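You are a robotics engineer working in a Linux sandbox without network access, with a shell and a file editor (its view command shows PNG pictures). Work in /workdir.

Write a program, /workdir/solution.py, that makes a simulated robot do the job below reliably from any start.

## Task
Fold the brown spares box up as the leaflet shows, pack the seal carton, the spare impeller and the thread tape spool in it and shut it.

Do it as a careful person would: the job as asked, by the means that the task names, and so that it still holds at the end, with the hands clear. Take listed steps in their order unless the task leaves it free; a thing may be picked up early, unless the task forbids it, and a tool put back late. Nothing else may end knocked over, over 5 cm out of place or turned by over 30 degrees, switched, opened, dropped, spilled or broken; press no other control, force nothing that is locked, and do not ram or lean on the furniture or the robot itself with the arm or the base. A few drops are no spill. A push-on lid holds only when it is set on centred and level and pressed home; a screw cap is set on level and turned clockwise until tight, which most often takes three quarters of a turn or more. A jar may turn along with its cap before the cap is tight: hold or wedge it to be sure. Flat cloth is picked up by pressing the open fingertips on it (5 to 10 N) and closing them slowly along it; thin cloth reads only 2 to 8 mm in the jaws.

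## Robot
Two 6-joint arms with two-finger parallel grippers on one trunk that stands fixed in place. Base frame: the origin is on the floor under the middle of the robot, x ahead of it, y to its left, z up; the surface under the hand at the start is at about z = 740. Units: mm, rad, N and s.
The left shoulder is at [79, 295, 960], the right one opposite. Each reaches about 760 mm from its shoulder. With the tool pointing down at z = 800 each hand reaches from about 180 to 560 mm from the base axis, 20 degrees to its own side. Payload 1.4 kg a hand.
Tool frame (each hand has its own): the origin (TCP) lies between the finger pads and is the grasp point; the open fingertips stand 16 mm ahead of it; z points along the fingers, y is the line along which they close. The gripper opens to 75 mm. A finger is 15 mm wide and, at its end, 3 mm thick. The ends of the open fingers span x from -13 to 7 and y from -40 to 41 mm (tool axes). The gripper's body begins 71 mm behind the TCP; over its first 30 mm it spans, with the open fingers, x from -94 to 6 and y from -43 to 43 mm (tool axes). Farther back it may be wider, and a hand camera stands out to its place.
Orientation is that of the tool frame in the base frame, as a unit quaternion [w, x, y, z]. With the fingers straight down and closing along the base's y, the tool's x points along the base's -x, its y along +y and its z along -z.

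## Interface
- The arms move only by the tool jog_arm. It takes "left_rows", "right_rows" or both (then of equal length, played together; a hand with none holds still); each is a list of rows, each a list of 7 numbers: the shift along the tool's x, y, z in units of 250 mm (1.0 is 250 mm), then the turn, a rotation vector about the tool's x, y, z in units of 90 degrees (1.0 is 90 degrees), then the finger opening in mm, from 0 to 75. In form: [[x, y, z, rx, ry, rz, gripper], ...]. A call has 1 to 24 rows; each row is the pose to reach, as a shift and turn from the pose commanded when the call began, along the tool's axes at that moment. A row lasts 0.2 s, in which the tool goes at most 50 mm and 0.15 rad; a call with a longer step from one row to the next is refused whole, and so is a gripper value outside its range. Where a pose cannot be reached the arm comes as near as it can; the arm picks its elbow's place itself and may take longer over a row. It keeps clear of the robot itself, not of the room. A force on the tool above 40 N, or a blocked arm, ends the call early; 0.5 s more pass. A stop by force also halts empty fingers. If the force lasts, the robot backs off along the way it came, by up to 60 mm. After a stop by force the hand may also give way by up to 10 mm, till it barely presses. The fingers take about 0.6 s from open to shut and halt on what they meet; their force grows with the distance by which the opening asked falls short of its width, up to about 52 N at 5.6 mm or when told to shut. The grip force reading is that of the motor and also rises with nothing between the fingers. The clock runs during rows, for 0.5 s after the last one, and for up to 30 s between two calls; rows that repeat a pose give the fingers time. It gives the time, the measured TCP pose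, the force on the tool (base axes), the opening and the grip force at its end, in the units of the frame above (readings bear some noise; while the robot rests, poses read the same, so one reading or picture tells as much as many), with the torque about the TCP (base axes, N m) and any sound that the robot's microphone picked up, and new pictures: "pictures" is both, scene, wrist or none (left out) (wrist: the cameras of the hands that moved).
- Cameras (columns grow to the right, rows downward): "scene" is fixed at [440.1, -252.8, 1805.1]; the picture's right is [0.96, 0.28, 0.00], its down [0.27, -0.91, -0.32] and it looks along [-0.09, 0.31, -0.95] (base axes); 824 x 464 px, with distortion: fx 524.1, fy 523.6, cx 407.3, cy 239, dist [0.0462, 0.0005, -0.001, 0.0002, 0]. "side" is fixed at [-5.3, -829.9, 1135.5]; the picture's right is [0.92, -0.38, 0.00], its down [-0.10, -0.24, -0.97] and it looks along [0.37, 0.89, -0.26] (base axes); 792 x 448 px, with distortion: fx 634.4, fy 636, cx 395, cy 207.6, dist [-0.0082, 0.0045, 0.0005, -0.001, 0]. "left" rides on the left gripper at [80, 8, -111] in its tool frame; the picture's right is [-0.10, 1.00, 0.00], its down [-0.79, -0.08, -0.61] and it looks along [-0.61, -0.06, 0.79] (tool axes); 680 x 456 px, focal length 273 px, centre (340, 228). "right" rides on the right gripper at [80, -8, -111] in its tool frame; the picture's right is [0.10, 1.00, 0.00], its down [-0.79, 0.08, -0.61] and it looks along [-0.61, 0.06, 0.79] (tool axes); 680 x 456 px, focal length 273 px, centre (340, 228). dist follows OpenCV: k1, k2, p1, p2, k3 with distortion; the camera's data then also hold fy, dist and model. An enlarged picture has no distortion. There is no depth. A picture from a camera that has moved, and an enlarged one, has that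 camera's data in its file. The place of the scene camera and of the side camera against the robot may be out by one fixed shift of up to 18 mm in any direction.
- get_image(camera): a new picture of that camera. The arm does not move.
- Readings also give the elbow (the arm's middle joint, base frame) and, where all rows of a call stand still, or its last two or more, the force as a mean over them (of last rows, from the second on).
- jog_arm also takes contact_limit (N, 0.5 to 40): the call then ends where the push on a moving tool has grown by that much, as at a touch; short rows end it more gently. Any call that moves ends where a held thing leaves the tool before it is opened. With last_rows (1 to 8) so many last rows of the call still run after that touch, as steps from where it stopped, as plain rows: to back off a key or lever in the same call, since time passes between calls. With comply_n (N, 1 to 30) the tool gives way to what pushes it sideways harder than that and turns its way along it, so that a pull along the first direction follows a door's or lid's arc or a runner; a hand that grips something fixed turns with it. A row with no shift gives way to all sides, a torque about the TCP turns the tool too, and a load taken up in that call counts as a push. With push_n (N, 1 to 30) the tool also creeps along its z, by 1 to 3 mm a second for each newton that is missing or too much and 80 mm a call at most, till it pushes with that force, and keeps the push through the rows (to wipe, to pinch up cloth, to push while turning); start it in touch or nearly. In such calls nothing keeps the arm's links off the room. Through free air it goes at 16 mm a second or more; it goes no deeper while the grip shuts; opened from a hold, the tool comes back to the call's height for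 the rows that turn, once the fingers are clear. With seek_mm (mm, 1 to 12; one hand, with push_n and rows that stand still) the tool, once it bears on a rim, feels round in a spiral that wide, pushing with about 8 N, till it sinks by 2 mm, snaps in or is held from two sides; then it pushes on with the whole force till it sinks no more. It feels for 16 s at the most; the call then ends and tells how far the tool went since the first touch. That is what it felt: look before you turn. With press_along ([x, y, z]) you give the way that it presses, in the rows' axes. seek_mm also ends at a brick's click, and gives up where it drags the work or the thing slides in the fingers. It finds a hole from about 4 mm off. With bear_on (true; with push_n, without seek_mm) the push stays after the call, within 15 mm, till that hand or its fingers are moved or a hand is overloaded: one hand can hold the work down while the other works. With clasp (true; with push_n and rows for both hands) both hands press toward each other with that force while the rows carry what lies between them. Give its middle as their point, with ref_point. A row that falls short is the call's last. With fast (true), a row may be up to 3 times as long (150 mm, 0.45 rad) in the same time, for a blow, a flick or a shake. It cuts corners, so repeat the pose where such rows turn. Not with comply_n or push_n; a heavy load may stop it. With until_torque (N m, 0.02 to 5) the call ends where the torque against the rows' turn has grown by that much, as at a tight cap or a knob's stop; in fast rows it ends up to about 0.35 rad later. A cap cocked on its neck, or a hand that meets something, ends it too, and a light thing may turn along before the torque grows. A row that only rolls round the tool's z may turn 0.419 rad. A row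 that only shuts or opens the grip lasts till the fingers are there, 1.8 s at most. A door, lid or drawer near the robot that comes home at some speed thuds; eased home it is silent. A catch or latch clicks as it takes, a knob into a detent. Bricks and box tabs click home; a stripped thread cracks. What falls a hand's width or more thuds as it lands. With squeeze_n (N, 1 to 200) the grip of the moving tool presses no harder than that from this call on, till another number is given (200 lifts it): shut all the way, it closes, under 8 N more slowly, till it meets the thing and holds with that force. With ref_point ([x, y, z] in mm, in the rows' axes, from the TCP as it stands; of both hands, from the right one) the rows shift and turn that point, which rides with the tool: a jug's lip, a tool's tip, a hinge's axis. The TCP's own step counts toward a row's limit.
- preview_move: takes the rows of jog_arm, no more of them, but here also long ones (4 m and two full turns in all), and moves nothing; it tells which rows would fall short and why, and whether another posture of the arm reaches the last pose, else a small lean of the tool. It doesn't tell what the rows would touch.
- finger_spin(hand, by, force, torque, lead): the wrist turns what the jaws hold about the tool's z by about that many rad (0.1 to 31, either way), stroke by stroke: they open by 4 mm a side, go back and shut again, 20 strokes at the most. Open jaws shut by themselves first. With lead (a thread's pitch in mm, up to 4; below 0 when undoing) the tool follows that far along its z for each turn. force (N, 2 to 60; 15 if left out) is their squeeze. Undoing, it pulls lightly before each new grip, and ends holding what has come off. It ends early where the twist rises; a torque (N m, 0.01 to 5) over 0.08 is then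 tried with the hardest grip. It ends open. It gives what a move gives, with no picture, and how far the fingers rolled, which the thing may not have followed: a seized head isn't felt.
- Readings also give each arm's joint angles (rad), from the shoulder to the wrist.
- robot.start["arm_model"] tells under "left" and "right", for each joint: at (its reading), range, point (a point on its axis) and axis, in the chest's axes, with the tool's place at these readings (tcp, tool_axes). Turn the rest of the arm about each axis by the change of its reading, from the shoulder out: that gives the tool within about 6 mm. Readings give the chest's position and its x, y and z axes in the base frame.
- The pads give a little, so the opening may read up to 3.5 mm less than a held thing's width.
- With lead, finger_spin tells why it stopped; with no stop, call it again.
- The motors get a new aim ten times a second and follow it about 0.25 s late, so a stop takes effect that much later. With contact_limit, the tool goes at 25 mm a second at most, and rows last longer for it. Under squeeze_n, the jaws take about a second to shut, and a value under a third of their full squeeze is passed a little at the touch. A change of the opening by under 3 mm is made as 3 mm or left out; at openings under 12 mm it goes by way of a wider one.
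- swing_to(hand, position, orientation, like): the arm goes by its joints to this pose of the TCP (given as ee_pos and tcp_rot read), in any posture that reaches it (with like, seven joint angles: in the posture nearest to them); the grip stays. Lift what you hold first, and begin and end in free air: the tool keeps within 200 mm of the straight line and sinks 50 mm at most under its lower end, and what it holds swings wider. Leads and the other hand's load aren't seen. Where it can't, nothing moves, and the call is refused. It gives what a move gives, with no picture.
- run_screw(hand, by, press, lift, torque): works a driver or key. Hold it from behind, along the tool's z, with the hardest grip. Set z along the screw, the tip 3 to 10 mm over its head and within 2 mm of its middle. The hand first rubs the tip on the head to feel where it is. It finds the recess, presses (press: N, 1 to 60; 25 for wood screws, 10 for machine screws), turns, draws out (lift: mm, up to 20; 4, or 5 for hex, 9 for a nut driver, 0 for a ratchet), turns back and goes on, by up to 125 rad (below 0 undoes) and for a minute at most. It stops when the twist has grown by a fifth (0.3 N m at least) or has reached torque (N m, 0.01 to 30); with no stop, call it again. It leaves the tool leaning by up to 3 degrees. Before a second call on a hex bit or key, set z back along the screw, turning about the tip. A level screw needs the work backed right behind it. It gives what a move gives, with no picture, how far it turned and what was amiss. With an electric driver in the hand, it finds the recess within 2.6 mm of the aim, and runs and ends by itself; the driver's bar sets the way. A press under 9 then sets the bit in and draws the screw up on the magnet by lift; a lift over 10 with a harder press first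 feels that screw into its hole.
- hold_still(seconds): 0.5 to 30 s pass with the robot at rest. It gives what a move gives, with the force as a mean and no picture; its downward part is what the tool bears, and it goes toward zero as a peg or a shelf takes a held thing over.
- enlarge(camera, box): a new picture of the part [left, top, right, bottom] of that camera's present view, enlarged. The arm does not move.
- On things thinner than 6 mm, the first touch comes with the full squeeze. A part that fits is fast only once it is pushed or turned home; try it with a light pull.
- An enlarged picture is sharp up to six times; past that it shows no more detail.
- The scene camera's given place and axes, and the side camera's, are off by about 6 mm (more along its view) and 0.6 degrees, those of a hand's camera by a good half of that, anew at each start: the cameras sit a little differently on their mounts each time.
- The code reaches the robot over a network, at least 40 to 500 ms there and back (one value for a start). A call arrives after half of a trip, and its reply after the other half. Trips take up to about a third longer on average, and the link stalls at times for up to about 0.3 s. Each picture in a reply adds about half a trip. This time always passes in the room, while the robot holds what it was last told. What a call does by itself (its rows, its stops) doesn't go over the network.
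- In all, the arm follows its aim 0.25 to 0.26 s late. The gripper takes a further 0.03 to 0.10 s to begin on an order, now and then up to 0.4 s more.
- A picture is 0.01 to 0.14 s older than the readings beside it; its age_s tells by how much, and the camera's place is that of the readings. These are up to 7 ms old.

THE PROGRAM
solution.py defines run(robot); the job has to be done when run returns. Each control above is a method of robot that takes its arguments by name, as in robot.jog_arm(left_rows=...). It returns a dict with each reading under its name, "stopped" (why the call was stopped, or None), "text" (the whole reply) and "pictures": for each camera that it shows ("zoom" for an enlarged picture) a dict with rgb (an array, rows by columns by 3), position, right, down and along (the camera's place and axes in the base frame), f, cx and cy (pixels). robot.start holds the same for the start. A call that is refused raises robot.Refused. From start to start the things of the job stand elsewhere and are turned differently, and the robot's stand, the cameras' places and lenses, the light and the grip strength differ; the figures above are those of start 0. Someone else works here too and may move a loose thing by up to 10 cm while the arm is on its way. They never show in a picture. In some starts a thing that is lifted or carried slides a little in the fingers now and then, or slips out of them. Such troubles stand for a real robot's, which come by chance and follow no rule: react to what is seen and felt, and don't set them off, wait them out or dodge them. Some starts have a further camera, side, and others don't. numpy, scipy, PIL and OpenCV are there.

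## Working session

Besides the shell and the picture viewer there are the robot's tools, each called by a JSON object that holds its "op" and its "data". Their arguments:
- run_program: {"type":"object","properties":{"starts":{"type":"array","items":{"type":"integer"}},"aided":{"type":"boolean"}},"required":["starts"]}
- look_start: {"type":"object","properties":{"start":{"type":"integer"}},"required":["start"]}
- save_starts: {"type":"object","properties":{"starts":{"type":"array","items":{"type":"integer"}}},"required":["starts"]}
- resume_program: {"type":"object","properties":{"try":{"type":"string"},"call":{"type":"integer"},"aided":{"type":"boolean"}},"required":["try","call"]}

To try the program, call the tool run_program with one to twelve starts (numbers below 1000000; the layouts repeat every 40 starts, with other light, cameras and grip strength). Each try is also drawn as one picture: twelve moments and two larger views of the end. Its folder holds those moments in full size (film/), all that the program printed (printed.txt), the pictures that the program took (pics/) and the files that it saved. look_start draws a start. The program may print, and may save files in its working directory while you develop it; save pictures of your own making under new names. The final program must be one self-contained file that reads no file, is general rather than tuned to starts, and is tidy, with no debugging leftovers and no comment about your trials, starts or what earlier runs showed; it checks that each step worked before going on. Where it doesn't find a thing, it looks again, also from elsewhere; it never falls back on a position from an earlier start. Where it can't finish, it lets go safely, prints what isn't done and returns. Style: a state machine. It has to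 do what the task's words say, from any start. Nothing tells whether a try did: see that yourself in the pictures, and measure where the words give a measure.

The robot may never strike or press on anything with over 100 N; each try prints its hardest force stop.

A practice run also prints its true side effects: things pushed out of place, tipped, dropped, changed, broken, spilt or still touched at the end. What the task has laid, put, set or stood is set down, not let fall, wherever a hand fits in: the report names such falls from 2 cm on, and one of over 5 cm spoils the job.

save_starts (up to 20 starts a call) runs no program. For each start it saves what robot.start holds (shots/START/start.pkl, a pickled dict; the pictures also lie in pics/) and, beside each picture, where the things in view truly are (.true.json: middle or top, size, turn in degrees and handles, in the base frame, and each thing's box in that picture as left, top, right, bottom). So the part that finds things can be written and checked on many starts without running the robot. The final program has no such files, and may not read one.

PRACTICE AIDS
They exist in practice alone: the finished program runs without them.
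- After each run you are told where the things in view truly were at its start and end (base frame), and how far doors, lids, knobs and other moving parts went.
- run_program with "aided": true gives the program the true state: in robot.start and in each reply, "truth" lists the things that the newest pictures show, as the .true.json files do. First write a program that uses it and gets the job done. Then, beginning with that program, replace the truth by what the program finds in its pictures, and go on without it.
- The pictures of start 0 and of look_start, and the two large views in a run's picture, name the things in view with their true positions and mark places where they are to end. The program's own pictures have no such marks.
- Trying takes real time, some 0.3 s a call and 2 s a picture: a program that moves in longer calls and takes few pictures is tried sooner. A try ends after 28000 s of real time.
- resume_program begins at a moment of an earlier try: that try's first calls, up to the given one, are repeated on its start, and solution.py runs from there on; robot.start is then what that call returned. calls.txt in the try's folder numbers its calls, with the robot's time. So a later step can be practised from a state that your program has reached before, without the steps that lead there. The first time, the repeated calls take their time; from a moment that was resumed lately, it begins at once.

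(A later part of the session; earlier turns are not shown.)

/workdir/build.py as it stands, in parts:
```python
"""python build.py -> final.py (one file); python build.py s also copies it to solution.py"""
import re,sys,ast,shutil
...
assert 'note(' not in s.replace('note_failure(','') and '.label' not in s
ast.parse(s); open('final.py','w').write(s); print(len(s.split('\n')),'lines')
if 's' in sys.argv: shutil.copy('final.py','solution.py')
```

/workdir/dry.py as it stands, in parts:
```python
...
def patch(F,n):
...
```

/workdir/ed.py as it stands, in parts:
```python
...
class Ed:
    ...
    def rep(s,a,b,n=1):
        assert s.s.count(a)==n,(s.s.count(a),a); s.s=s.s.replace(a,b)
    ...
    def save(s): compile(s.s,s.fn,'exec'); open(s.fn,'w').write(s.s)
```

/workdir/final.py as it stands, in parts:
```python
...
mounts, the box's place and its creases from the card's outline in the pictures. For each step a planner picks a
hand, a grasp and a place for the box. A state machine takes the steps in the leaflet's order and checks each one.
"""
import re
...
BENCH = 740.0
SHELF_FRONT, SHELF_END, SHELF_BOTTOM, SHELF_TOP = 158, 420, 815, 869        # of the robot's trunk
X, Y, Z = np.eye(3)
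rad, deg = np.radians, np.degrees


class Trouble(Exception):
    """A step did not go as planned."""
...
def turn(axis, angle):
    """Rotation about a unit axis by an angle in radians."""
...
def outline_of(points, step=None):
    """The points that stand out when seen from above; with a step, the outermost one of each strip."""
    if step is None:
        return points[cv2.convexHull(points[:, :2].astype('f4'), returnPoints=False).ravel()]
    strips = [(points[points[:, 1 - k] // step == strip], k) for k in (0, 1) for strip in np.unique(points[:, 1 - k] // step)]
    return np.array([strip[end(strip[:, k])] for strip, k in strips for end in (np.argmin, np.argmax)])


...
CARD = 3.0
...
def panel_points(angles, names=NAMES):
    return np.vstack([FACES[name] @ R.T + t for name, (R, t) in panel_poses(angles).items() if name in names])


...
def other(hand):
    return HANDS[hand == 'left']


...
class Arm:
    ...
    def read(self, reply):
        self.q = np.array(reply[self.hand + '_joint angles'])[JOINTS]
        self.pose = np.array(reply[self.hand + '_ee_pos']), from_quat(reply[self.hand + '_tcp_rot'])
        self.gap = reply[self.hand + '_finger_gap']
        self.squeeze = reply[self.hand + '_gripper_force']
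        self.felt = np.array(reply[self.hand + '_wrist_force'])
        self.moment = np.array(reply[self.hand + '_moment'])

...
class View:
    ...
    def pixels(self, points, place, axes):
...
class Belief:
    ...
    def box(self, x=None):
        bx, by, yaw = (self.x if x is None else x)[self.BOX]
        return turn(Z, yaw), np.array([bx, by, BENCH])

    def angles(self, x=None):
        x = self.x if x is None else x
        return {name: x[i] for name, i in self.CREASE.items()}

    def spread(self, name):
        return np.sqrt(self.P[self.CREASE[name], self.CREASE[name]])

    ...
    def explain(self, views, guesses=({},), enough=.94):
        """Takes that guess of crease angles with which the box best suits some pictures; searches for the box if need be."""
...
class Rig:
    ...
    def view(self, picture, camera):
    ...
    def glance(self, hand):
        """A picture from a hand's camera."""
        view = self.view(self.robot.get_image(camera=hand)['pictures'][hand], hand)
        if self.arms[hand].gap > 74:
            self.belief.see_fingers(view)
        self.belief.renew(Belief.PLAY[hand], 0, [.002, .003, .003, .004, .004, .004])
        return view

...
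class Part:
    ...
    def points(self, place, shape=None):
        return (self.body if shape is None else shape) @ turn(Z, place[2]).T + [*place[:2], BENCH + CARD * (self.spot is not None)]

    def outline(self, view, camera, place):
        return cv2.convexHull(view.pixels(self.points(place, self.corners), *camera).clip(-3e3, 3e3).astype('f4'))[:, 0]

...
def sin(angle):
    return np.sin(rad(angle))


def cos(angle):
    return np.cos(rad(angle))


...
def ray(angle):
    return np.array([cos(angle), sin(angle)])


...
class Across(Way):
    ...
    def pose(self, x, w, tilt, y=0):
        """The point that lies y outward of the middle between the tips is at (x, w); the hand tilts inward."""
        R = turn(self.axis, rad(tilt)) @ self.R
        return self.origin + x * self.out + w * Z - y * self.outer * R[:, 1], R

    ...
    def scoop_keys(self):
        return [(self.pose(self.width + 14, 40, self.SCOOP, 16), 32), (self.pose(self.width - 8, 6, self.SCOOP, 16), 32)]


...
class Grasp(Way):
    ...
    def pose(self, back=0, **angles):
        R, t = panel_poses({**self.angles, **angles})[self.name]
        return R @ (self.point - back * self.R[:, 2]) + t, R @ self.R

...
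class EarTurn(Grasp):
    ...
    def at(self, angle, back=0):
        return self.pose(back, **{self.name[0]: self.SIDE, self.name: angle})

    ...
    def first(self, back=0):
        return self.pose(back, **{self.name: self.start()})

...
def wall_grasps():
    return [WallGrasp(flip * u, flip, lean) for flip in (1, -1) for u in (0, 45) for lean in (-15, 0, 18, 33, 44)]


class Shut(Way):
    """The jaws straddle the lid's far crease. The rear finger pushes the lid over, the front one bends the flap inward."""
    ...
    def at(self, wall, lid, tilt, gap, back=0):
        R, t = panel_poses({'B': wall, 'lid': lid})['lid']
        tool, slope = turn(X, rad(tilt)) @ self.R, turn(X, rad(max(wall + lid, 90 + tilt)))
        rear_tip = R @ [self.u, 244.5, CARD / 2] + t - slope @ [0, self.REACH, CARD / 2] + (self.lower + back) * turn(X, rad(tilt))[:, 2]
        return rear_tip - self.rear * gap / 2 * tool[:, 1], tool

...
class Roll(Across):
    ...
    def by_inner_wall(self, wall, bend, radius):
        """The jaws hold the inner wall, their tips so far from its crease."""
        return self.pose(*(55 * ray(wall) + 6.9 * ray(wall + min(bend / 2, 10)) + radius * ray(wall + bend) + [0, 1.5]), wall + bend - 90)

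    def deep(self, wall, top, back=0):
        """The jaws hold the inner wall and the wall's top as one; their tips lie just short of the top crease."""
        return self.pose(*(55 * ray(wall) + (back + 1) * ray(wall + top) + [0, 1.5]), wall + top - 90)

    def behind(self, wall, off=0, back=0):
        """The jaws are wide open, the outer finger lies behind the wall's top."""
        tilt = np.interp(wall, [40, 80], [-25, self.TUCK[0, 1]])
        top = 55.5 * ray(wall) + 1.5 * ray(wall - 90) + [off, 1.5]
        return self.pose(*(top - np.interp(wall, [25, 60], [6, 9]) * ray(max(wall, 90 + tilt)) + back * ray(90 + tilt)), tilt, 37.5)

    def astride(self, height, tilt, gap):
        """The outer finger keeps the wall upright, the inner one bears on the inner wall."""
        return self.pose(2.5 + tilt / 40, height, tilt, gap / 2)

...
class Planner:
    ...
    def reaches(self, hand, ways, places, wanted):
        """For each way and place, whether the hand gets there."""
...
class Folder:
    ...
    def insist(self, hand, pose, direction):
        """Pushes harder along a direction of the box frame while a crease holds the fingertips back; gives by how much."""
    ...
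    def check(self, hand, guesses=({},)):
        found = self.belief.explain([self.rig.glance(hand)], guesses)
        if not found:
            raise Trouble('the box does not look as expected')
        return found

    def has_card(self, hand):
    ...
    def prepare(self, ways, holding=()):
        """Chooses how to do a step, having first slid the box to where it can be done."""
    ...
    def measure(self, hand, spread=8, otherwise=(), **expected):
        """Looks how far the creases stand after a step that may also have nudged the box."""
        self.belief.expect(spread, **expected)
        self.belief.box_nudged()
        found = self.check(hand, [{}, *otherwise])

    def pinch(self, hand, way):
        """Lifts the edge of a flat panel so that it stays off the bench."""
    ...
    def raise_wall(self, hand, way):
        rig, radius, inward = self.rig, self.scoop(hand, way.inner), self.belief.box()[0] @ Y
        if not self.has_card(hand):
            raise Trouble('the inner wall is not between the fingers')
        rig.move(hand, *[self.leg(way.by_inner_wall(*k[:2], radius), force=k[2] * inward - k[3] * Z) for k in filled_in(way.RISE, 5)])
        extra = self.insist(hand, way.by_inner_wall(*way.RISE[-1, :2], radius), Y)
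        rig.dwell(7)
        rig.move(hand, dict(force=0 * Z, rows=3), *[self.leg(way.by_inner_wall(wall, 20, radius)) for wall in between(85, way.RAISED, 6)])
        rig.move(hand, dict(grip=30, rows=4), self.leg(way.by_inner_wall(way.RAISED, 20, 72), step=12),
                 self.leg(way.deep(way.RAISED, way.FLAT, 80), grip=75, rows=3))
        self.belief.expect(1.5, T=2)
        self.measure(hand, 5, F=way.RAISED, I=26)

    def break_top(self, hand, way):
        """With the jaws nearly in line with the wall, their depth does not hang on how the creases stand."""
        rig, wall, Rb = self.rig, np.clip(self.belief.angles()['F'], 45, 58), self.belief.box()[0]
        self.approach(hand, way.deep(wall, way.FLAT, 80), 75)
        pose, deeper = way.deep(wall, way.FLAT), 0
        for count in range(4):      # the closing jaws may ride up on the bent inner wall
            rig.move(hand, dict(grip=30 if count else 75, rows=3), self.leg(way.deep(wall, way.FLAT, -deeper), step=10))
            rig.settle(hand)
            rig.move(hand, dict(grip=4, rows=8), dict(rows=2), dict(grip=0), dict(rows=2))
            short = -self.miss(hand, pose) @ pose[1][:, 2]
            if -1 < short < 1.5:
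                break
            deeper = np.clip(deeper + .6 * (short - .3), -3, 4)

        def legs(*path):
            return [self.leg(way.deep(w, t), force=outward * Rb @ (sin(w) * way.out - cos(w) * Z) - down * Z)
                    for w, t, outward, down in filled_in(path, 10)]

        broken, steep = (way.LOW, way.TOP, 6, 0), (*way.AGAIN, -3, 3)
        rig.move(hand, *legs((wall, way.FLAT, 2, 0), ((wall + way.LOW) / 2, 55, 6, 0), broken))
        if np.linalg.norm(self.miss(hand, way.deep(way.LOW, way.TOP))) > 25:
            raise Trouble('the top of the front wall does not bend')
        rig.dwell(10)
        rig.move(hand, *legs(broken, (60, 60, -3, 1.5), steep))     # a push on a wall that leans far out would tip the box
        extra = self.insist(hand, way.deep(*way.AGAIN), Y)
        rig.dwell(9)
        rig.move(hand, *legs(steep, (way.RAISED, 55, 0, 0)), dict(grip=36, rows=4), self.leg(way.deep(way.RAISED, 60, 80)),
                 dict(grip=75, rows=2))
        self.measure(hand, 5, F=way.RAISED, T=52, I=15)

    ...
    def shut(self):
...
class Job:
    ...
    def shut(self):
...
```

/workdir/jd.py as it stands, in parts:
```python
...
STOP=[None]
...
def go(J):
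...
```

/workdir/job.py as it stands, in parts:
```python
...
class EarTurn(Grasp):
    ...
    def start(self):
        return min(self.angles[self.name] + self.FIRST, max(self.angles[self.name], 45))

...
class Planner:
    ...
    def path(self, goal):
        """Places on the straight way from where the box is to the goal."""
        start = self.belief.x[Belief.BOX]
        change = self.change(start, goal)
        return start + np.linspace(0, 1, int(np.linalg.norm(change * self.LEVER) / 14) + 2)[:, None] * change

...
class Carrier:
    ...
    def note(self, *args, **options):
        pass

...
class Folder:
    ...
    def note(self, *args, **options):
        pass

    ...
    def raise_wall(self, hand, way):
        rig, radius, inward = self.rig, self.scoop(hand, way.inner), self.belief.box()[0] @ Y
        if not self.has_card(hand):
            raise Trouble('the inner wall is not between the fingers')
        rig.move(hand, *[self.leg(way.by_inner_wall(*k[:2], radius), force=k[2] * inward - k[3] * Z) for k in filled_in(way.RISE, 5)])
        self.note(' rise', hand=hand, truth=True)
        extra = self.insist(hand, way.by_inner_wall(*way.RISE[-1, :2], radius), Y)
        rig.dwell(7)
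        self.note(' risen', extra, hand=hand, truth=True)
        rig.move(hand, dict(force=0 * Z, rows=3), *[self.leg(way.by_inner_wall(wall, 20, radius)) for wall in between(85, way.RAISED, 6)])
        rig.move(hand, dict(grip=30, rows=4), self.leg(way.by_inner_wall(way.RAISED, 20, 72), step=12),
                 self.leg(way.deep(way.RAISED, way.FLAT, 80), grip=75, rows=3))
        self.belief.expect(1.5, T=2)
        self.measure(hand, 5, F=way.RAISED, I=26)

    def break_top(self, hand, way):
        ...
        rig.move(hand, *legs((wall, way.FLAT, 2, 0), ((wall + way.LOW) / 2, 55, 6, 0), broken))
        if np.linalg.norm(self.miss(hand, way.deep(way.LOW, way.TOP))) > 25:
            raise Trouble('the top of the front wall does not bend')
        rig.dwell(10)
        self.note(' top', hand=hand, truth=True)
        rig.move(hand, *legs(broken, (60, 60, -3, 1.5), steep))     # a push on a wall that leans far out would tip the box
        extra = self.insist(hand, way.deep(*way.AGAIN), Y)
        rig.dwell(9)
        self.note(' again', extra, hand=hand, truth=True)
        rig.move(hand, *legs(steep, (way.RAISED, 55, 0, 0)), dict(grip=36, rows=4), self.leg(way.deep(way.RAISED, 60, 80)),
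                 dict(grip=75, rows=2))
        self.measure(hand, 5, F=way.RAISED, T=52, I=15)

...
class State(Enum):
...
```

```bash
cd /workdir && cat > lint.py <<'E'
import ast,collections,sys
src=open('final.py').read(); T=ast.parse(src)
load=collections.Counter(); store=collections.Counter()
for n in ast.walk(T):
    if isinstance(n,ast.Attribute): (load if isinstance(n.ctx,ast.Load) else store)[n.attr]+=1
    elif isinstance(n,ast.Name): (load if isinstance(n.ctx,ast.Load) else store)[n.id]+=1
    elif isinstance(n,(ast.FunctionDef,ast.ClassDef)): store[n.name]+=1
    elif isinstance(n,ast.alias): store[n.asname or n.name]+=1
print('never read:',[k for k in store if not load[k] and not k.startswith('__')])
for f in ast.walk(T):
    if isinstance(f,ast.FunctionDef):
        st={n.id for n in ast.walk(f) if isinstance(n,ast.Name) and isinstance(n.ctx,ast.Store)}|{a.arg for a in f.args.args}
        ld={n.id for n in ast.walk(f) if isinstance(n,ast.Name) and isinstance(n.ctx,ast.Load)}
        if st-ld-{'_','self'}: print(f.name,f.lineno,st-ld-{'_','self'})
L=src.split('\n'); print(collections.Counter(min(len(l)//10*10,160) for l in L if len(l)>=120))
for i,l in enumerate(L):
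    if len(l)>140: print(i+1,len(l),l.strip())
E
python lint.py
```

```text
never read: ['sides', 'back_ears', 'front_ears', 'front_wall', 'wings', 'back_wall', 'recover', 'deg', '_']
coloured 945 {'view'}
catch 1025 {'outward'}
measure 2036 {'found'}
raise_wall 2169 {'extra'}
break_top 2182 {'extra'}
Counter({120: 61, 130: 47, 140: 6, 150: 3, 160: 1})
406 149 u, v = np.clip(self.pixels(points @ turn(Z, yaw).T + shifts, place, axes) + 1.5, 0, np.array(evidence.shape[::-1]) - 1).astype(int).T
566 170 keep = (depth > 30) & (np.linalg.norm(along, axis=1) * depth > .3 * view.focal[0]) & (pixels > 6).all(1) & (pixels < np.array(view.hidden.shape[::-1]) - 7).all(1)
1356 159 return [(self.first(40), 62), (self.first(), 62), (self.at(60), 3), (self.at(90), 3), (self.at(120), 3), (self.at(self.TOP), 3), (self.at(80, 40), 24)]
1460 145 TUCK = np.array([(48, -40, 75, 3.5, 0), (48, -40, 50, 3, .5), (47, -20, 48, 2, 2), (43, 0, 46, 1, 3), (29, 0, 40, 0, 3.5), (9, 0, 36, 0, 3)])
1568 151 return sum(hand == h and np.linalg.norm(way.tips[0] - w.tips[0]) < 25 and np.trace(way.turns[0].T @ w.turns[0]) > 2.98 for h, w in self.failed)
1704 144 held = not holding or np.array([way.holds for way in ways]) @ self.reaches(other(hand), holding, self.grid[cells[left]], wanted)
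1747 142 tried = [(way.penalty + 15 * self.failures(hand, way) - min(100 * slack.min(), 30), hand, way, q) for hand, way, q, slack in tried
2223 142 rig.move(hand, *[self.leg(way.astride(*k[:3]), grip=k[2], force=stiff * (k[3] * inward - k[4] * Z)) for k in filled_in(stage, 6)])
2299 155 hand, way, hold = self.prepare([Shut(angles, side, lean, u) for side in (1, -1) for u in (-25, 0, 25) for lean in (-12, 0, 12, 25)], wall_grasps())
```

```bash
cd /workdir && python -c "import black" 2>&1 | tail -1; awk 'length>130 && $0 !~ /self.note\(/ {print FILENAME":"FNR": "$0}' core.py sv.py job.py; cat ed.py; grep -n "\.squeeze\b\|deg(" core.py sv.py job.py dev.py jd.py | cut -c1-150
```

```text
ModuleNotFoundError: No module named 'black'
core.py:346:             u, v = self.pixels(np.mgrid[0:130:4, -300:300:4, SHELF_TOP:SHELF_TOP + 1].reshape(3, -1).T, self.place, self.axes).astype(int).T
core.py:384:             ab = ab / (1 + self.lens[0] * (ab ** 2).sum(-1, keepdims=True) / (1 + 2 * self.lens[0] * (ab ** 2).sum(-1, keepdims=True)))
core.py:389:         """The place (x, y, yaw) within reach of `near` at which points inside and outside a thing best suit a picture of evidence."""
core.py:393:             shifts = np.stack(np.meshgrid(*[np.arange(-r, r + 1, step) for r in reach[:2]], 0), -1).reshape(-1, 1, 3) + [*near[:2], BENCH]
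core.py:396:                 u, v = np.clip(self.pixels(points @ turn(Z, yaw).T + shifts, place, axes) + 1.5, 0, np.array(evidence.shape[::-1]) - 1).astype(int).T
core.py:410:         beyond = np.mean([map_coordinates(self.card, where + k * normals.T[::-1, :, None], order=1, mode='nearest') for k in (3, 5, 7)], 0)
core.py:556:         keep = (depth > 30) & (np.linalg.norm(along, axis=1) * depth > .3 * view.focal[0]) & (pixels > 6).all(1) & (pixels < np.array(view.hidden.shape[::-1]) - 7).all(1)
core.py:563:         """Fits the card's outline to a picture, from another place if one is given; gives the share of the outline that was found."""
core.py:702:         arm.eased = 1 / max(1, np.abs(give).max() / self.MOST_GIVE, np.linalg.norm(give @ np.cross(axes, p - points)) / self.MOST_LAG)
core.py:707:         """Rows along a straight line; what is left out stays. `point` is the one that pushes, from the tips in the tool's axes."""
core.py:875:             self.move(hand, dict(force=0 * Z, rows=2), dict(grip=min(arm.gap + (26 if arm.gap < 36 else 10), 75), rows=4), squeeze_n=200)
sv.py:12:     ring = np.array([(r * np.cos(a), r * np.sin(a), 0) for r in (190, 240, 290) for a in np.arange(0, 6.28, .05)]) + belief.box()[1]
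sv.py:36:     rim = [(x, 192 * t, 265 * t) for x in (-232, 232) for t in np.linspace(0, 1, 12)] + [(x, -20, 0) for x in range(-210, 211, 14)]
sv.py:37:     place = view.match(evidence, LEAFLET[::7], rim, np.array([640, 150, -np.pi / 2]), (200, 360, rad(48)), (20, 5), *belief.camera(view))
sv.py:68:         return (self.body if shape is None else shape) @ turn(Z, place[2]).T + [*place[:2], BENCH + CARD * (self.spot is not None)]
sv.py:75:         inside = cv2.fillConvexPoly(np.zeros_like(view.hidden), self.outline(view, camera, self.place).round().astype('i4'), 1) > 0
sv.py:81:         _, labels, stats, middles = cv2.connectedComponentsWithStats(cv2.morphologyEx(mask.astype('u1'), cv2.MORPH_CLOSE, np.ones((3, 3))))
sv.py:143:         white = (view.light > np.maximum(around + .33, np.median(view.light[view.hidden == 0]) + .27)) & (abs(view.red - view.blue) < .27)
sv.py:258:         bent = {name: angle for name, angle in self.belief.angles().items() if abs(angle) > 8 or any(name in known for known in outcomes)}
sv.py:287:         targets = [self.belief.box()[1]] + [np.array([*self.bench[0] + (x, y), BENCH]) for y in (160, 420, 700, 980) for x in (130, 380)]
job.py:80:         self.rests = Way.rests + [(self.origin + x * self.out + s * self.axis)[:2] for x in (0, self.width + 8) for s in (-40, 40)]
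job.py:140:         self.point = np.array({'': (123, 0), 'B': (123, 103), 'F': (123, -103), 'W': (108, 196)}[name[1:]] + (CARD / 2,)) * [up[0], 1, 1]
job.py:163:     return [Handle(name, angles, flip, lean, rise) for name in names for flip in (1, -1) for lean in (-30, -15, 0, 15, 30, 45, -45)
job.py:188:         return [(self.first(40), 62), (self.first(), 62), (self.at(60), 3), (self.at(90), 3), (self.at(120), 3), (self.at(self.TOP), 3), (self.at(80, 40), 24)]
job.py:229:     CLOSE = np.array([(90, 12, -40, 75), (90, 12, -40, 56), (90, 12, -31, 46), (90, 12, -21, 34), (90, 13, -19, 32), (90, 44, 12, 32),
job.py:233:     outcomes = [dict(B=wall, lid=lid, flap=72) for wall, lid in ((22, 0), (50, 0), (55, 20), (60, 45), (84, 62), (87, 80))] + [SHUT]
job.py:240:         slack = np.clip(.85 * angles['lid'] - 3, 0, 42) * np.array([-1, 1, 0, 0])       # a lid that is bent already keeps the wall back
job.py:248:         rear_tip = R @ [self.u, 244.5, CARD / 2] + t - slope @ [0, self.REACH, CARD / 2] + (self.lower + back) * turn(X, rad(tilt))[:, 2]
job.py:295:     TUCK = np.array([(48, -40, 75, 3.5, 0), (48, -40, 50, 3, .5), (47, -20, 48, 2, 2), (43, 0, 46, 1, 3), (29, 0, 40, 0, 3.5), (9, 0, 36, 0, 3)])
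job.py:296:     RAISED, FLAT, LOW, TOP, AGAIN = 48, 10, 22, 100, (85, 37)      # angles of the wall and of its top while the top crease is broken
job.py:308:         return self.pose(*(55 * ray(wall) + 6.9 * ray(wall + min(bend / 2, 10)) + radius * ray(wall + bend) + [0, 1.5]), wall + bend - 90)
job.py:318:         return self.pose(*(top - np.interp(wall, [25, 60], [6, 9]) * ray(max(wall, 90 + tilt)) + back * ray(90 + tilt)), tilt, 37.5)
job.py:325:         return ([*self.inner.scoop_keys(), (self.by_inner_wall(*self.RISE[-1, :2], 38), 3), (self.deep(self.RAISED, self.FLAT, 80), 75),
job.py:326:                  (self.deep(self.LOW, self.TOP), 3), (self.deep(*self.AGAIN), 3), (self.behind(30, 10, 60), 75), (self.behind(30), 75)]
job.py:363:         self.label = (part.name, direction, lean, self.spot[:2], self.final[:2], round(to_walls[best], 1), round(to_parts[best], 1))
job.py:394:         self.resting = {hand: arm.chain.surface(arm.chain.solve(*rig.REST[hand]), 75, KEPT_CLEAR) for hand, arm in rig.arms.items()}
job.py:404:         return sum(hand == h and np.linalg.norm(way.tips[0] - w.tips[0]) < 25 and np.trace(way.turns[0].T @ w.turns[0]) > 2.98 for h, w in self.failed)
job.py:407:         return tuple(np.moveaxis(np.clip((points - self.CORNER) / self.VOXEL + .5, 0, np.array(self.VOXELS) - 1).astype(int), -1, 0))
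job.py:446:                 way.outline = np.vstack([outline_of(way.points[way.points[:, 2] < top]) for top in (way.points[:, 2].min() + 25, 125, 999)
job.py:476:         tried = [(way, *self.joints(hand, way, place)) for way, good in zip(ways, self.reaches(hand, ways, place, wanted)) if good[0]]
job.py:492:                 swept = np.vstack([self.rig.arms[hand].chain.surface(k, gap, KEPT_CLEAR) for k, gap in zip(q[:way.held], way.gaps)])
job.py:495:                            for hold_worth, hold, k in self.ranked(other(hand), list(compress(holding, way.holds)), place, swept, wanted)
job.py:513:         reached = np.min([np.linalg.norm(self.grid[:, :2] - arm.chain.foot[:2], axis=1) for arm in self.rig.arms.values()], 0) < 640
job.py:527:         cost, before = dijkstra(csr_matrix((cost, (source, target)), (len(room) + 1,) * 2), indices=len(room), return_predecessors=True)
job.py:540:                 held = not holding or np.array([way.holds for way in ways]) @ self.reaches(other(hand), holding, self.grid[cells[left]], wanted)
job.py:583:             tried = [(way.penalty + 15 * self.failures(hand, way) - min(100 * slack.min(), 30), hand, way, q) for hand, way, q, slack in tried
job.py:612:         return cKDTree(np.vstack([panel_points(self.rig.belief.angles()) @ R.T + t, *things])), cKDTree(self.planner.resting[other(hand)])
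job.py:619:         failures = sum(hand == h and np.linalg.norm(tip - t) < 25 and np.trace(R.T @ turned) > 2.8 for h, t, turned in self.failed)
job.py:624:         takes = [Take(direction, lean) for lean in leans for direction in range(0, 360, 15 if part.is_round else 90 if crosswise else 180)]
job.py:1030:         rig.move(hand, *[self.leg(way.by_inner_wall(*k[:2], radius), force=k[2] * inward - k[3] * Z) for k in filled_in(way.RISE, 5)])
job.py:1035:         rig.move(hand, dict(force=0 * Z, rows=3), *[self.leg(way.by_inner_wall(wall, 20, radius)) for wall in between(85, way.RAISED, 6)])
job.py:1086:             rig.move(hand, *[self.leg(way.astride(*k[:3]), grip=k[2], force=stiff * (k[3] * inward - k[4] * Z)) for k in filled_in(stage, 6)])
job.py:1091:         """Squeezes the inner wall over its slots. The jaws then take a light hold; pressed down, they slip and drag the tabs in."""
job.py:1105:         rig.move(hand, self.leg(way.pose(-3.5, 12, 0), grip=40 if rig.clicks else 75, rows=5), self.leg(way.pose(-3.5, 80, 0), step=10),
job.py:1160:             self.rig.move(hand, *[self.leg(way.at(*k), grip=k[3], force=Rb @ way.push(*k), point=way.rear * k[3] / 2 * Y) for k in steps])
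job.py:1167:         hand, way, hold = self.prepare([Shut(angles, side, lean, u) for side in (1, -1) for u in (-25, 0, 25) for lean in (-12, 0, 12, 25)], wall_grasps())
job.py:1264:         rig.move(hand, dict(force=0 * Z, rows=3), self.leg(way.at(*down, 12), step=2), self.leg(way.at(*down, 70), grip=75, step=6))
job.py:1268:         hand, way, _ = self.prepare([PressShut(self.belief.angles(), side, lean, 0) for side in (1, -1) for lean in (-12, 0, 12, 25)])
import re
class Ed:
    def __init__(s,fn): s.fn=fn; s.s=open(fn).read()
    def rep(s,a,b,n=1):
        assert s.s.count(a)==n,(s.s.count(a),a); s.s=s.s.replace(a,b)
    def fun(s,name,new,indent='    ',k=None):
        ms=list(re.finditer(rf'^{indent}def {name}\(.*?(?=^{indent}def |^\S|\Z)',s.s,re.S|re.M))
        assert len(ms)==1 or k is not None,(name,len(ms)); m=ms[k or 0]
        old=m.group(0); s.s=s.s[:m.start()]+(new.strip('\n')+old[len(old.rstrip('\n')):] if new else '')+s.s[m.end():]
    def save(s): compile(s.s,s.fn,'exec'); open(s.fn,'w').write(s.s)
core.py:304:        self.squeeze = reply[self.hand + '_gripper_force']
job.py:846:        self.note('slide', hand, way.label, goal[:2], deg(goal[2]))
dev.py:25:        print(t,ch,[int(x) for x in b['centre'][:2]],b['yaw'],*(['tilt',b['tilt'],b['centre'][2]] if b['tilt'] else []),*([f"{s.loc(s.rig.ti
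jd.py:30:                b=self.belief.x[Belief.BOX]; print(f'== {st.name} call {self.rig.robot.n} t={self.rig.reply["time"]:.0f} box ({b[0]:.0f},{b[1
```

```bash
cd /workdir && cat > wrap.py <<'E'
import tokenize,io,ast
def wrap(src,limit=124):
    tree=ast.dump(ast.parse(src)); skip=set()
    while True:
        L=src.split('\n'); cand={}; stack=[]; com={}; prev=None; depth0={}
        for t in tokenize.generate_tokens(io.StringIO(src).readline):
            r,c=t.start; depth0.setdefault(r,len(stack))
            if t.type==tokenize.COMMENT: com[r]=c
            elif stack and prev and prev.end[0]==r and t.type not in(tokenize.NL,tokenize.NEWLINE) and L[r-1][c-1]==' ':
                rank=1 if prev.string==',' else {'for':0,'if':.5,'else':1.5,'and':.8,'or':.7,'&':1.2,'|':1.1,'+':1.6,'-':1.7}.get(t.string)
                if rank is not None and not (prev.string==',' and infor): cand.setdefault(r,[]).append((len(stack)+rank*.4,c,stack[-1]+1))
            if t.string=='for': infor=True
            elif t.string=='in' or prev is None: infor=False
            if t.type==tokenize.OP and t.string in '([{': stack.append(c)
            elif t.type==tokenize.OP and t.string in ')]}': stack.pop()
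            prev=t
        todo=[i for i,l in enumerate(L) if len(l)>limit and l not in skip]
        if not todo: break
        for i in todo[::-1]:
            l=L[i]; r=i+1; ind=len(l)-len(l.lstrip())
            if r in com and com[r]>ind and not depth0[r] and len(l[:com[r]].rstrip())<=limit:
                L[i:i+1]=[' '*ind+l[com[r]:],l[:com[r]].rstrip()]; continue
            ok=[(k,-c,c,col) for k,c,col in cand.get(r,[]) if c-1<=limit and col+len(l)-c<=limit and c-col>12]
            if not ok: skip.add(l); continue
            _,_,c,col=min(ok); L[i:i+1]=[l[:c].rstrip(),' '*col+l[c:]]
        src='\n'.join(L)
    assert ast.dump(ast.parse(src))==tree
    return src
E
cat > e3.py <<'E'
from ed import Ed
e=Ed('core.py')
e.rep("        self.squeeze = reply[self.hand + '_gripper_force']\n","        self.squeeze = reply[self.hand + '_gripper_force']  # dev\n")
e.rep("rad, deg = np.radians, np.degrees\n","rad = np.radians\ndeg = np.degrees  # dev\n")
e.rep('''        keep = (depth > 30) & (np.linalg.norm(along, axis=1) * depth > .3 * view.focal[0]) & (pixels > 6).all(1) & (pixels < np.array(view.hidden.shape[::-1]) - 7).all(1)
''','''        keep = (depth > 30) & (np.linalg.norm(along, axis=1) * depth > .3 * view.focal[0])
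        keep &= (pixels > 6).all(1) & (pixels < np.array(view.hidden.shape[::-1]) - 7).all(1)
''')
e.rep('''            u, v = self.pixels(np.mgrid[0:130:4, -300:300:4, SHELF_TOP:SHELF_TOP + 1].reshape(3, -1).T, self.place, self.axes).astype(int).T
''','''            shelf = np.mgrid[0:130:4, -300:300:4, SHELF_TOP:SHELF_TOP + 1].reshape(3, -1).T
            u, v = self.pixels(shelf, self.place, self.axes).astype(int).T
''')
e.rep('''            ab = ab / (1 + self.lens[0] * (ab ** 2).sum(-1, keepdims=True) / (1 + 2 * self.lens[0] * (ab ** 2).sum(-1, keepdims=True)))
''','''            bulge = self.lens[0] * (ab ** 2).sum(-1, keepdims=True)
            ab = ab / (1 + bulge / (1 + 2 * bulge))
''')
e.rep('''"""The place (x, y, yaw) within reach of `near` at which points inside and outside a thing best suit a picture of evidence."""''',
'''"""The place (x, y, yaw) within reach of `near` at which points inside and outside a thing best suit the evidence."""''')
e.rep('''            shifts = np.stack(np.meshgrid(*[np.arange(-r, r + 1, step) for r in reach[:2]], 0), -1).reshape(-1, 1, 3) + [*near[:2], BENCH]
''','''            grid = np.meshgrid(*[np.arange(-r, r + 1, step) for r in reach[:2]], 0)
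            shifts = np.stack(grid, -1).reshape(-1, 1, 3) + [*near[:2], BENCH]
''')
e.rep('''                u, v = np.clip(self.pixels(points @ turn(Z, yaw).T + shifts, place, axes) + 1.5, 0, np.array(evidence.shape[::-1]) - 1).astype(int).T
''','''                pixels = self.pixels(points @ turn(Z, yaw).T + shifts, place, axes)
                u, v = np.clip(pixels + 1.5, 0, np.array(evidence.shape[::-1]) - 1).astype(int).T
''')
e.rep('''"""Fits the card's outline to a picture, from another place if one is given; gives the share of the outline that was found."""''',
'''"""Fits the card's outline to a picture, from another place if one is given; gives the share that was found."""''')
e.rep('''"""Rows along a straight line; what is left out stays. `point` is the one that pushes, from the tips in the tool's axes."""''',
'''"""Rows along a straight line; what is left out stays. `point`, from the tips in the tool's axes, pushes."""''')
e.save()
e=Ed('sv.py')
e.rep('''    ring = np.array([(r * np.cos(a), r * np.sin(a), 0) for r in (190, 240, 290) for a in np.arange(0, 6.28, .05)]) + belief.box()[1]
''','''    ring = belief.box()[1] + [(r * np.cos(a), r * np.sin(a), 0) for r in (190, 240, 290) for a in np.arange(0, 6.28, .05)]
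''')
e.rep('''for t in np.linspace(0, 1, 12)] + [(x, -20, 0) for x in range(-210, 211, 14)]
''','''for t in np.linspace(0, 1, 12)]
    rim += [(x, -20, 0) for x in range(-210, 211, 14)]
''')
e.rep('''        return (self.body if shape is None else shape) @ turn(Z, place[2]).T + [*place[:2], BENCH + CARD * (self.spot is not None)]
''','''        floor = BENCH + CARD * (self.spot is not None)
        return (self.body if shape is None else shape) @ turn(Z, place[2]).T + [*place[:2], floor]
''')
e.rep('''        inside = cv2.fillConvexPoly(np.zeros_like(view.hidden), self.outline(view, camera, self.place).round().astype('i4'), 1) > 0
''','''        outline = self.outline(view, camera, self.place).round().astype('i4')
        inside = cv2.fillConvexPoly(np.zeros_like(view.hidden), outline, 1) > 0
''')
e.rep('''        _, labels, stats, middles = cv2.connectedComponentsWithStats(cv2.morphologyEx(mask.astype('u1'), cv2.MORPH_CLOSE, np.ones((3, 3))))
''','''        patches = cv2.morphologyEx(mask.astype('u1'), cv2.MORPH_CLOSE, np.ones((3, 3)))
        _, labels, stats, middles = cv2.connectedComponentsWithStats(patches)
''')
e.rep('''        white = (view.light > np.maximum(around + .33, np.median(view.light[view.hidden == 0]) + .27)) & (abs(view.red - view.blue) < .27)
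        return white | (''','''        bright = view.light > np.maximum(around + .33, np.median(view.light[view.hidden == 0]) + .27)
        return bright & (abs(view.red - view.blue) < .27) | (''')
e.rep('''        targets = [self.belief.box()[1]] + [np.array([*self.bench[0] + (x, y), BENCH]) for y in (160, 420, 700, 980) for x in (130, 380)]
''','''        targets = [self.belief.box()[1]]
        targets += [np.array([*self.bench[0] + (x, y), BENCH]) for y in (160, 420, 700, 980) for x in (130, 380)]
''')
e.save()
e=Ed('job.py')
e.rep('''        found = self.check(hand, [{}, *otherwise])
        self.note(' seen', {n: f'{self.belief.angles()[n]:.0f}+-{self.belief.spread(n):.1f}' for n in expected}, f'fit {found:.2f}', truth=True)
''','''        self.check(hand, [{}, *otherwise])
        self.note(' seen', {n: f'{self.belief.angles()[n]:.0f}+-{self.belief.spread(n):.1f}' for n in expected}, truth=True)
''')
e.rep('''        found = self.belief.explain([self.rig.glance(hand)], guesses)
        if not found:
            raise Trouble('the box does not look as expected')
        return found
''','''        if not self.belief.explain([self.rig.glance(hand)], guesses):
            raise Trouble('the box does not look as expected')
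''')
e.rep("        extra = self.insist(hand, way.by_inner_wall","        self.insist(hand, way.by_inner_wall")
e.rep("self.note(' risen', extra, ","self.note(' risen', ")
e.rep("        extra = self.insist(hand, way.deep(","        self.insist(hand, way.deep(")
e.rep("self.note(' again', extra, ","self.note(' again', ")
e.rep('''        self.point = np.array({'': (123, 0), 'B': (123, 103), 'F': (123, -103), 'W': (108, 196)}[name[1:]] + (CARD / 2,)) * [up[0], 1, 1]
''','''        u, v = {'': (123, 0), 'B': (123, 103), 'F': (123, -103), 'W': (108, 196)}[name[1:]]
        self.point = np.array([up[0] * u, v, CARD / 2])
''')
e.rep('''        return [(self.first(40), 62), (self.first(), 62), (self.at(60), 3), (self.at(90), 3), (self.at(120), 3), (self.at(self.TOP), 3), (self.at(80, 40), 24)]
''','''        turning = [(self.at(angle), 3) for angle in (60, 90, 120, self.TOP)]
        return [(self.first(40), 62), (self.first(), 62), *turning, (self.at(80, 40), 24)]
''')
e.rep('''        rear_tip = R @ [self.u, 244.5, CARD / 2] + t - slope @ [0, self.REACH, CARD / 2] + (self.lower + back) * turn(X, rad(tilt))[:, 2]
''','''        crease, up = R @ [self.u, 244.5, CARD / 2] + t, turn(X, rad(tilt))[:, 2]
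        rear_tip = crease - slope @ [0, self.REACH, CARD / 2] + (self.lower + back) * up
''')
e.rep('''        return self.pose(*(55 * ray(wall) + 6.9 * ray(wall + min(bend / 2, 10)) + radius * ray(wall + bend) + [0, 1.5]), wall + bend - 90)
''','''        tips = 55 * ray(wall) + 6.9 * ray(wall + min(bend / 2, 10)) + radius * ray(wall + bend) + [0, 1.5]
        return self.pose(*tips, wall + bend - 90)
''')
e.rep('''        return self.pose(*(top - np.interp(wall, [25, 60], [6, 9]) * ray(max(wall, 90 + tilt)) + back * ray(90 + tilt)), tilt, 37.5)
''','''        tip = top - np.interp(wall, [25, 60], [6, 9]) * ray(max(wall, 90 + tilt)) + back * ray(90 + tilt)
        return self.pose(*tip, tilt, 37.5)
''')
e.rep('''        return ([*self.inner.scoop_keys(), (self.by_inner_wall(*self.RISE[-1, :2], 38), 3), (self.deep(self.RAISED, self.FLAT, 80), 75),
                 (self.deep(self.LOW, self.TOP), 3), (self.deep(*self.AGAIN), 3), (self.behind(30, 10, 60), 75), (self.behind(30), 75)]
                + [(self.astride(*k[:3]), k[2]) for k in self.TUCK[[0, 3]]] + [(self.astride(w, 0, 40), 40) for w in (7, 80)])
''','''        return [*self.inner.scoop_keys(), (self.by_inner_wall(*self.RISE[-1, :2], 38), 3),
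                (self.deep(self.RAISED, self.FLAT, 80), 75), (self.deep(self.LOW, self.TOP), 3), (self.deep(*self.AGAIN), 3),
                (self.behind(30, 10, 60), 75), (self.behind(30), 75),
                *[(self.astride(*k[:3]), k[2]) for k in self.TUCK[[0, 3]]], *[(self.astride(w, 0, 40), 40) for w in (7, 80)]]
''')
e.rep('''        return tuple(np.moveaxis(np.clip((points - self.CORNER) / self.VOXEL + .5, 0, np.array(self.VOXELS) - 1).astype(int), -1, 0))
''','''        cells = np.clip((points - self.CORNER) / self.VOXEL + .5, 0, np.array(self.VOXELS) - 1).astype(int)
        return tuple(np.moveaxis(cells, -1, 0))
''')
e.rep('''                way.outline = np.vstack([outline_of(way.points[way.points[:, 2] < top]) for top in (way.points[:, 2].min() + 25, 125, 999)
                                         if top > way.points[:, 2].min()])
''','''                heights = way.points[:, 2]
                way.outline = np.vstack([outline_of(way.points[heights < top]) for top in (heights.min() + 25, 125, 999)
                                         if top > heights.min()])
''')
e.rep('''        cost, before = dijkstra(csr_matrix((cost, (source, target)), (len(room) + 1,) * 2), indices=len(room), return_predecessors=True)
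''','''        graph = csr_matrix((cost, (source, target)), (len(room) + 1,) * 2)
        cost, before = dijkstra(graph, indices=len(room), return_predecessors=True)
''')
e.rep('''                held = not holding or np.array([way.holds for way in ways]) @ self.reaches(other(hand), holding, self.grid[cells[left]], wanted)
                good[left] |= (works[:, left] & held).any(0)
''','''                if holding:
                    held = self.reaches(other(hand), holding, self.grid[cells[left]], wanted)
                    works[:, left] &= np.array([way.holds for way in ways]) @ held
                good |= works.any(0)
''')
e.rep('''        return cKDTree(np.vstack([panel_points(self.rig.belief.angles()) @ R.T + t, *things])), cKDTree(self.planner.resting[other(hand)])
''','''        box = panel_points(self.rig.belief.angles()) @ R.T + t
        return cKDTree(np.vstack([box, *things])), cKDTree(self.planner.resting[other(hand)])
''')
e.rep('''"""Squeezes the inner wall over its slots. The jaws then take a light hold; pressed down, they slip and drag the tabs in."""''',
'''"""Squeezes the inner wall over its slots. A light hold, pressed down, then slips and drags the tabs in."""''')
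e.rep('''        hand, way, hold = self.prepare([Shut(angles, side, lean, u) for side in (1, -1) for u in (-25, 0, 25) for lean in (-12, 0, 12, 25)], wall_grasps())
''','''        ways = [Shut(angles, side, lean, u) for side in (1, -1) for u in (-25, 0, 25) for lean in (-12, 0, 12, 25)]
        hand, way, hold = self.prepare(ways, wall_grasps())
''')
e.save()
e=Ed('build.py')
e.rep("ast.parse(s); open","from wrap import wrap; s=wrap(s); open")
e.rep('''hand, a grasp and a place for the box. A state machine takes the steps in the leaflet's order and checks each one.
''','''hand, a grasp and a place for the box. A state machine takes the leaflet's steps one by one and checks each of them.
The wings and the flap are creased while the lid still lies flat; they go in when it is shut.
''')
e.save()
E
python e3.py && cp final.py final_old.py && python build.py && python lint.py | head; awk 'length>124 {print FNR": "length" "$0}' final.py | cut -c1-170
```

```text
2618 lines
never read: ['sides', 'back_ears', 'front_ears', 'front_wall', 'wings', 'back_wall', 'recover', '_']
coloured 963 {'view'}
catch 1046 {'outward'}
Counter({120: 51})
402: 125         """The place (x, y, yaw) within reach of `near` at which points inside and outside a thing best suit the evidence."""
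632: 125         """Takes that guess of crease angles with which the box best suits some pictures; searches for the box if need be."""
1022: 126         hits, misses, spilt = patch[covered].clip(0).sum(), -patch[covered].clip(None, 0).sum(), patch[~covered].clip(0).sum()
1563: 129         costs = 3 * (8 - to_walls).clip(0) + 2 * (6 - to_parts).clip(0) + .1 * np.abs(spots - final).sum(1) + 99 * (to_walls < 5)
1724: 126         """The cost of sliding the box to each place of a grid, and each place's forerunner. Only a standing side turns it."""
```

```bash
cd /workdir && cat > e4.py <<'E'
from ed import Ed
e=Ed('core.py')
e.rep('''"""The place (x, y, yaw) within reach of `near` at which points inside and outside a thing best suit the evidence."""''',
'''"""The x, y and yaw within reach of `near` at which points inside and outside a thing best suit the evidence."""''')
e.rep('''"""Takes that guess of crease angles with which the box best suits some pictures; searches for the box if need be."""''',
'''"""Takes the guess of crease angles that best suits some pictures; searches for the box if need be."""''')
e.save()
e=Ed('sv.py')
e.rep('''        hits, misses, spilt = patch[covered].clip(0).sum(), -patch[covered].clip(None, 0).sum(), patch[~covered].clip(0).sum()
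''','''        hits, spilt = patch[covered].clip(0).sum(), patch[~covered].clip(0).sum()
        misses = -patch[covered].clip(None, 0).sum()
''')
e.save()
e=Ed('job.py')
e.rep(''' + .1 * np.abs(spots - final).sum(1) + 99 * (to_walls < 5)
''',''' + 99 * (to_walls < 5)
        costs += .1 * np.abs(spots - final).sum(1)
''')
e.rep('''"""The cost of sliding the box to each place of a grid, and each place's forerunner. Only a standing side turns it."""''',
'''"""The cost of sliding the box to each place of a grid, and each one's forerunner. Only a side can turn it."""''')
e.save()
E
python e4.py && python build.py && (timeout 300 python dry.py 1 3 2>&1 | tail -8 | cut -c1-200)
cat > solution.py <<'E'
import sys; sys.path.insert(0,'/workdir')
from jd import *
def run(robot):
    J,d=start(robot,'101_120_229'); J.GOES=10; J.goes.clear()
    STOP[0]=lambda J:J.state is State.BACK_EARS
    go(J)
E
ls runs | tail -3
```

```text
2620 lines
1 >S(440,180,3) L.l-12 >(380,180,43) R.l12 >(420,180,53) L.l12 RB.l0 >(420,180,23) LB.l0 I.l12 LF.r-12 >(340,100,353) RF.r0 >(380,60,23) F.r10 RW.l0 >(520,20,43) flap.l-12 >(540,20,53) LW.l0 >(380,160
3 >S(320,320,158) L.l-12 >(340,320,138) L.l12 >(400,320,118) R.l12 >(380,280,38) RB.l0 >(400,300,18) LB.l0 I.l12 >(360,220,28) LF.r-12 >(300,140,358) RF.r0 >(360,360,198) F.l0 >(340,380,198) flap.l12 
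101_start152
101_start155
101_start156
```

{"op": "resume_program", "data": {"try": "101_start120", "call": 229, "aided": true}}

```text
start 120: the program ran to its end; ended at 712 s after 140 calls; force stops 0; side effects: none; picture: runs/102_start120/film.png
truly, at the start (base frame, mm): brown spares box middle [345.0, 239.0, 741.0], turned 149.0 degrees; seal carton middle [472.0, -227.0, 752.0], turned -85.0 degrees; brown spares box inside top [344.0, 237.0, 743.0], turned 149.0 degrees; spare impeller middle [375.0, -80.0, 751.0], turned -164.0 degrees; thread tape spool middle [511.0, -104.0, 749.0], turned 95.0 degrees; brown spares box back wall middle [297.0, 157.0, 741.0], turned to -0.0 degrees (shut 90.0, open 0.0); brown spares box right side middle [247.0, 297.0, 741.0], turned to -0.0 degrees (shut 90.0, open 0.0); brown spares box front wall middle [393.0, 320.0, 741.0], turned to -0.0 degrees (shut 90.0, open 0.0); brown spares box left side middle [443.0, 180.0, 741.0], turned to -0.0 degrees (shut 90.0, open 0.0); brown spares box right back ear middle [200.0, 217.0, 741.0], turned to 0.0 degrees (shut 90.0, open 0.0); brown spares box wall top middle [409.0, 346.0, 741.0], turned to -0.0 degrees (shut 90.0, open 0.0); brown spares box left back ear middle [396.0, 101.0, 741.0], turned to 0.0 degrees (shut 90.0, open 0.0); brown spares box right front ear middle [294.0, 376.0, 741.0], turned to -0.0 degrees (shut 90.0, open 0.0); brown spares box lid middle [252.0, 81.0, 741.0], turned to -0.0 degrees (shut 90.0, open 0.0); brown spares box left front ear middle [490.0, 260.0, 741.0], turned to -0.0 degrees (shut 90.0, open 0.0); brown spares box inner wall middle [424.0, 372.0, 741.0], turned to -0.0 degrees (shut 90.0, open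 0.0)
truly, at the end (base frame, mm): brown spares box middle [459.0, 70.0, 742.0], turned -133.0 degrees; seal carton middle [503.0, -330.0, 752.0], turned -1.0 degrees; brown spares box inside top [461.0, 69.0, 743.0], turned -133.0 degrees; spare impeller middle [277.0, -324.0, 751.0], turned -121.0 degrees; thread tape spool middle [384.0, -324.0, 749.0], turned -177.0 degrees; brown spares box right side middle [399.0, 5.0, 769.0], turned to 86.3 degrees (shut 90.0, open 0.0); brown spares box right back ear middle [464.0, -61.0, 769.0], turned to -8.1 degrees (shut 90.0, open 0.0); brown spares box right front ear middle [329.0, 65.0, 769.0], turned to -8.0 degrees (shut 90.0, open 0.0); brown spares box back wall middle [529.0, 6.0, 742.0], turned to -0.1 degrees (shut 90.0, open 0.0); brown spares box front wall middle [390.0, 134.0, 742.0], turned to 0.2 degrees (shut 90.0, open 0.0); brown spares box left side middle [519.0, 135.0, 769.0], turned to 86.1 degrees (shut 90.0, open 0.0); brown spares box wall top middle [368.0, 155.0, 742.0], turned to 0.0 degrees (shut 90.0, open 0.0); brown spares box left back ear middle [592.0, 78.0, 769.0], turned to -14.0 degrees (shut 90.0, open 0.0); brown spares box left front ear middle [457.0, 202.0, 768.0], turned to -13.7 degrees (shut 90.0, open 0.0); brown spares box inner wall middle [345.0, 176.0, 742.0], turned to -0.0 degrees (shut 90.0, open 0.0); brown spares box right lid wing middle [527.0, -132.0, 742.0], turned to 0.2 degrees (shut 90.0, open 0.0)
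truly, parts that move: brown spares box back wall turns from 90 (shut) to 0 (open) degrees: -0 at the start, -0.8 to 0.4 on the way, -0.1 at the end; brown spares box right side turns from 90 (shut) to 0 (open) degrees: -0 at the start, -0 to 144.9 on the way, 86.3 at the end; brown spares box front wall turns from 90 (shut) to 0 (open) degrees: -0 at the start, -0 to 0.3 on the way, 0.2 at the end; brown spares box left side turns from 90 (shut) to 0 (open) degrees: -0 at the start, -0 to 148.8 on the way, 86.1 at the end; brown spares box right back ear turns from 90 (shut) to 0 (open) degrees: 0 at the start, -19.8 to 0.3 on the way, -8.1 at the end; brown spares box wall top turns from 90 (shut) to 0 (open) degrees: -0 at the start, -0 to -0 on the way, 0 at the end; brown spares box left back ear turns from 90 (shut) to 0 (open) degrees: 0 at the start, -29.8 to 0.2 on the way, -14 at the end; brown spares box right front ear turns from 90 (shut) to 0 (open) degrees: -0 at the start, -19.5 to 0.3 on the way, -8 at the end
```

```bash
cd /workdir && python build.py s && cp final.py cand_103.py && grep -v "^$" runs/102_start120/log.txt | cut -c1-130 | head -14
```

```text
2620 lines
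== SIDES call 229 t=420 box (249,295,160)
slide left ('hold', 25, 90, 0) [300. 300.] 159.55
  (look000 left 0.86)
 seen {} {} [302, 293] 157.0
plan left ('L', -1, -12, 0, 104) None
pinched (-1, -12) L -2.0 4 0.87 -0.04 0.04 0.42 [55.4, 55.0, 51.8, 49.0, 49.0] {'L': 55.5} [302, 293] 157.0
 seen {'L': '21+-4.2'} {'L': 23.1} [302, 293] 157.0
  # 279 stopped in row 4 (left hand): the held thing left the tool; the commanded pose is now the measured one
 held 15.97 {'R': 1.2, 'L': 93.4} [292, 297] 156.0 [-75.8   1.   41.6] F[-0.6  1.4  6. ] g4.8/7.4
 seen {'L': '52+-2.3'} {'L': 52.8} [301, 294] 157.0
== SIDES call 289 t=546 box (295,301,158)
slide left ('L', -1, 0) [340. 200.] 208.35
 seen {} {} [328, 189] -154.0
plan left ('L', -1, 12, 0, 149) None
```

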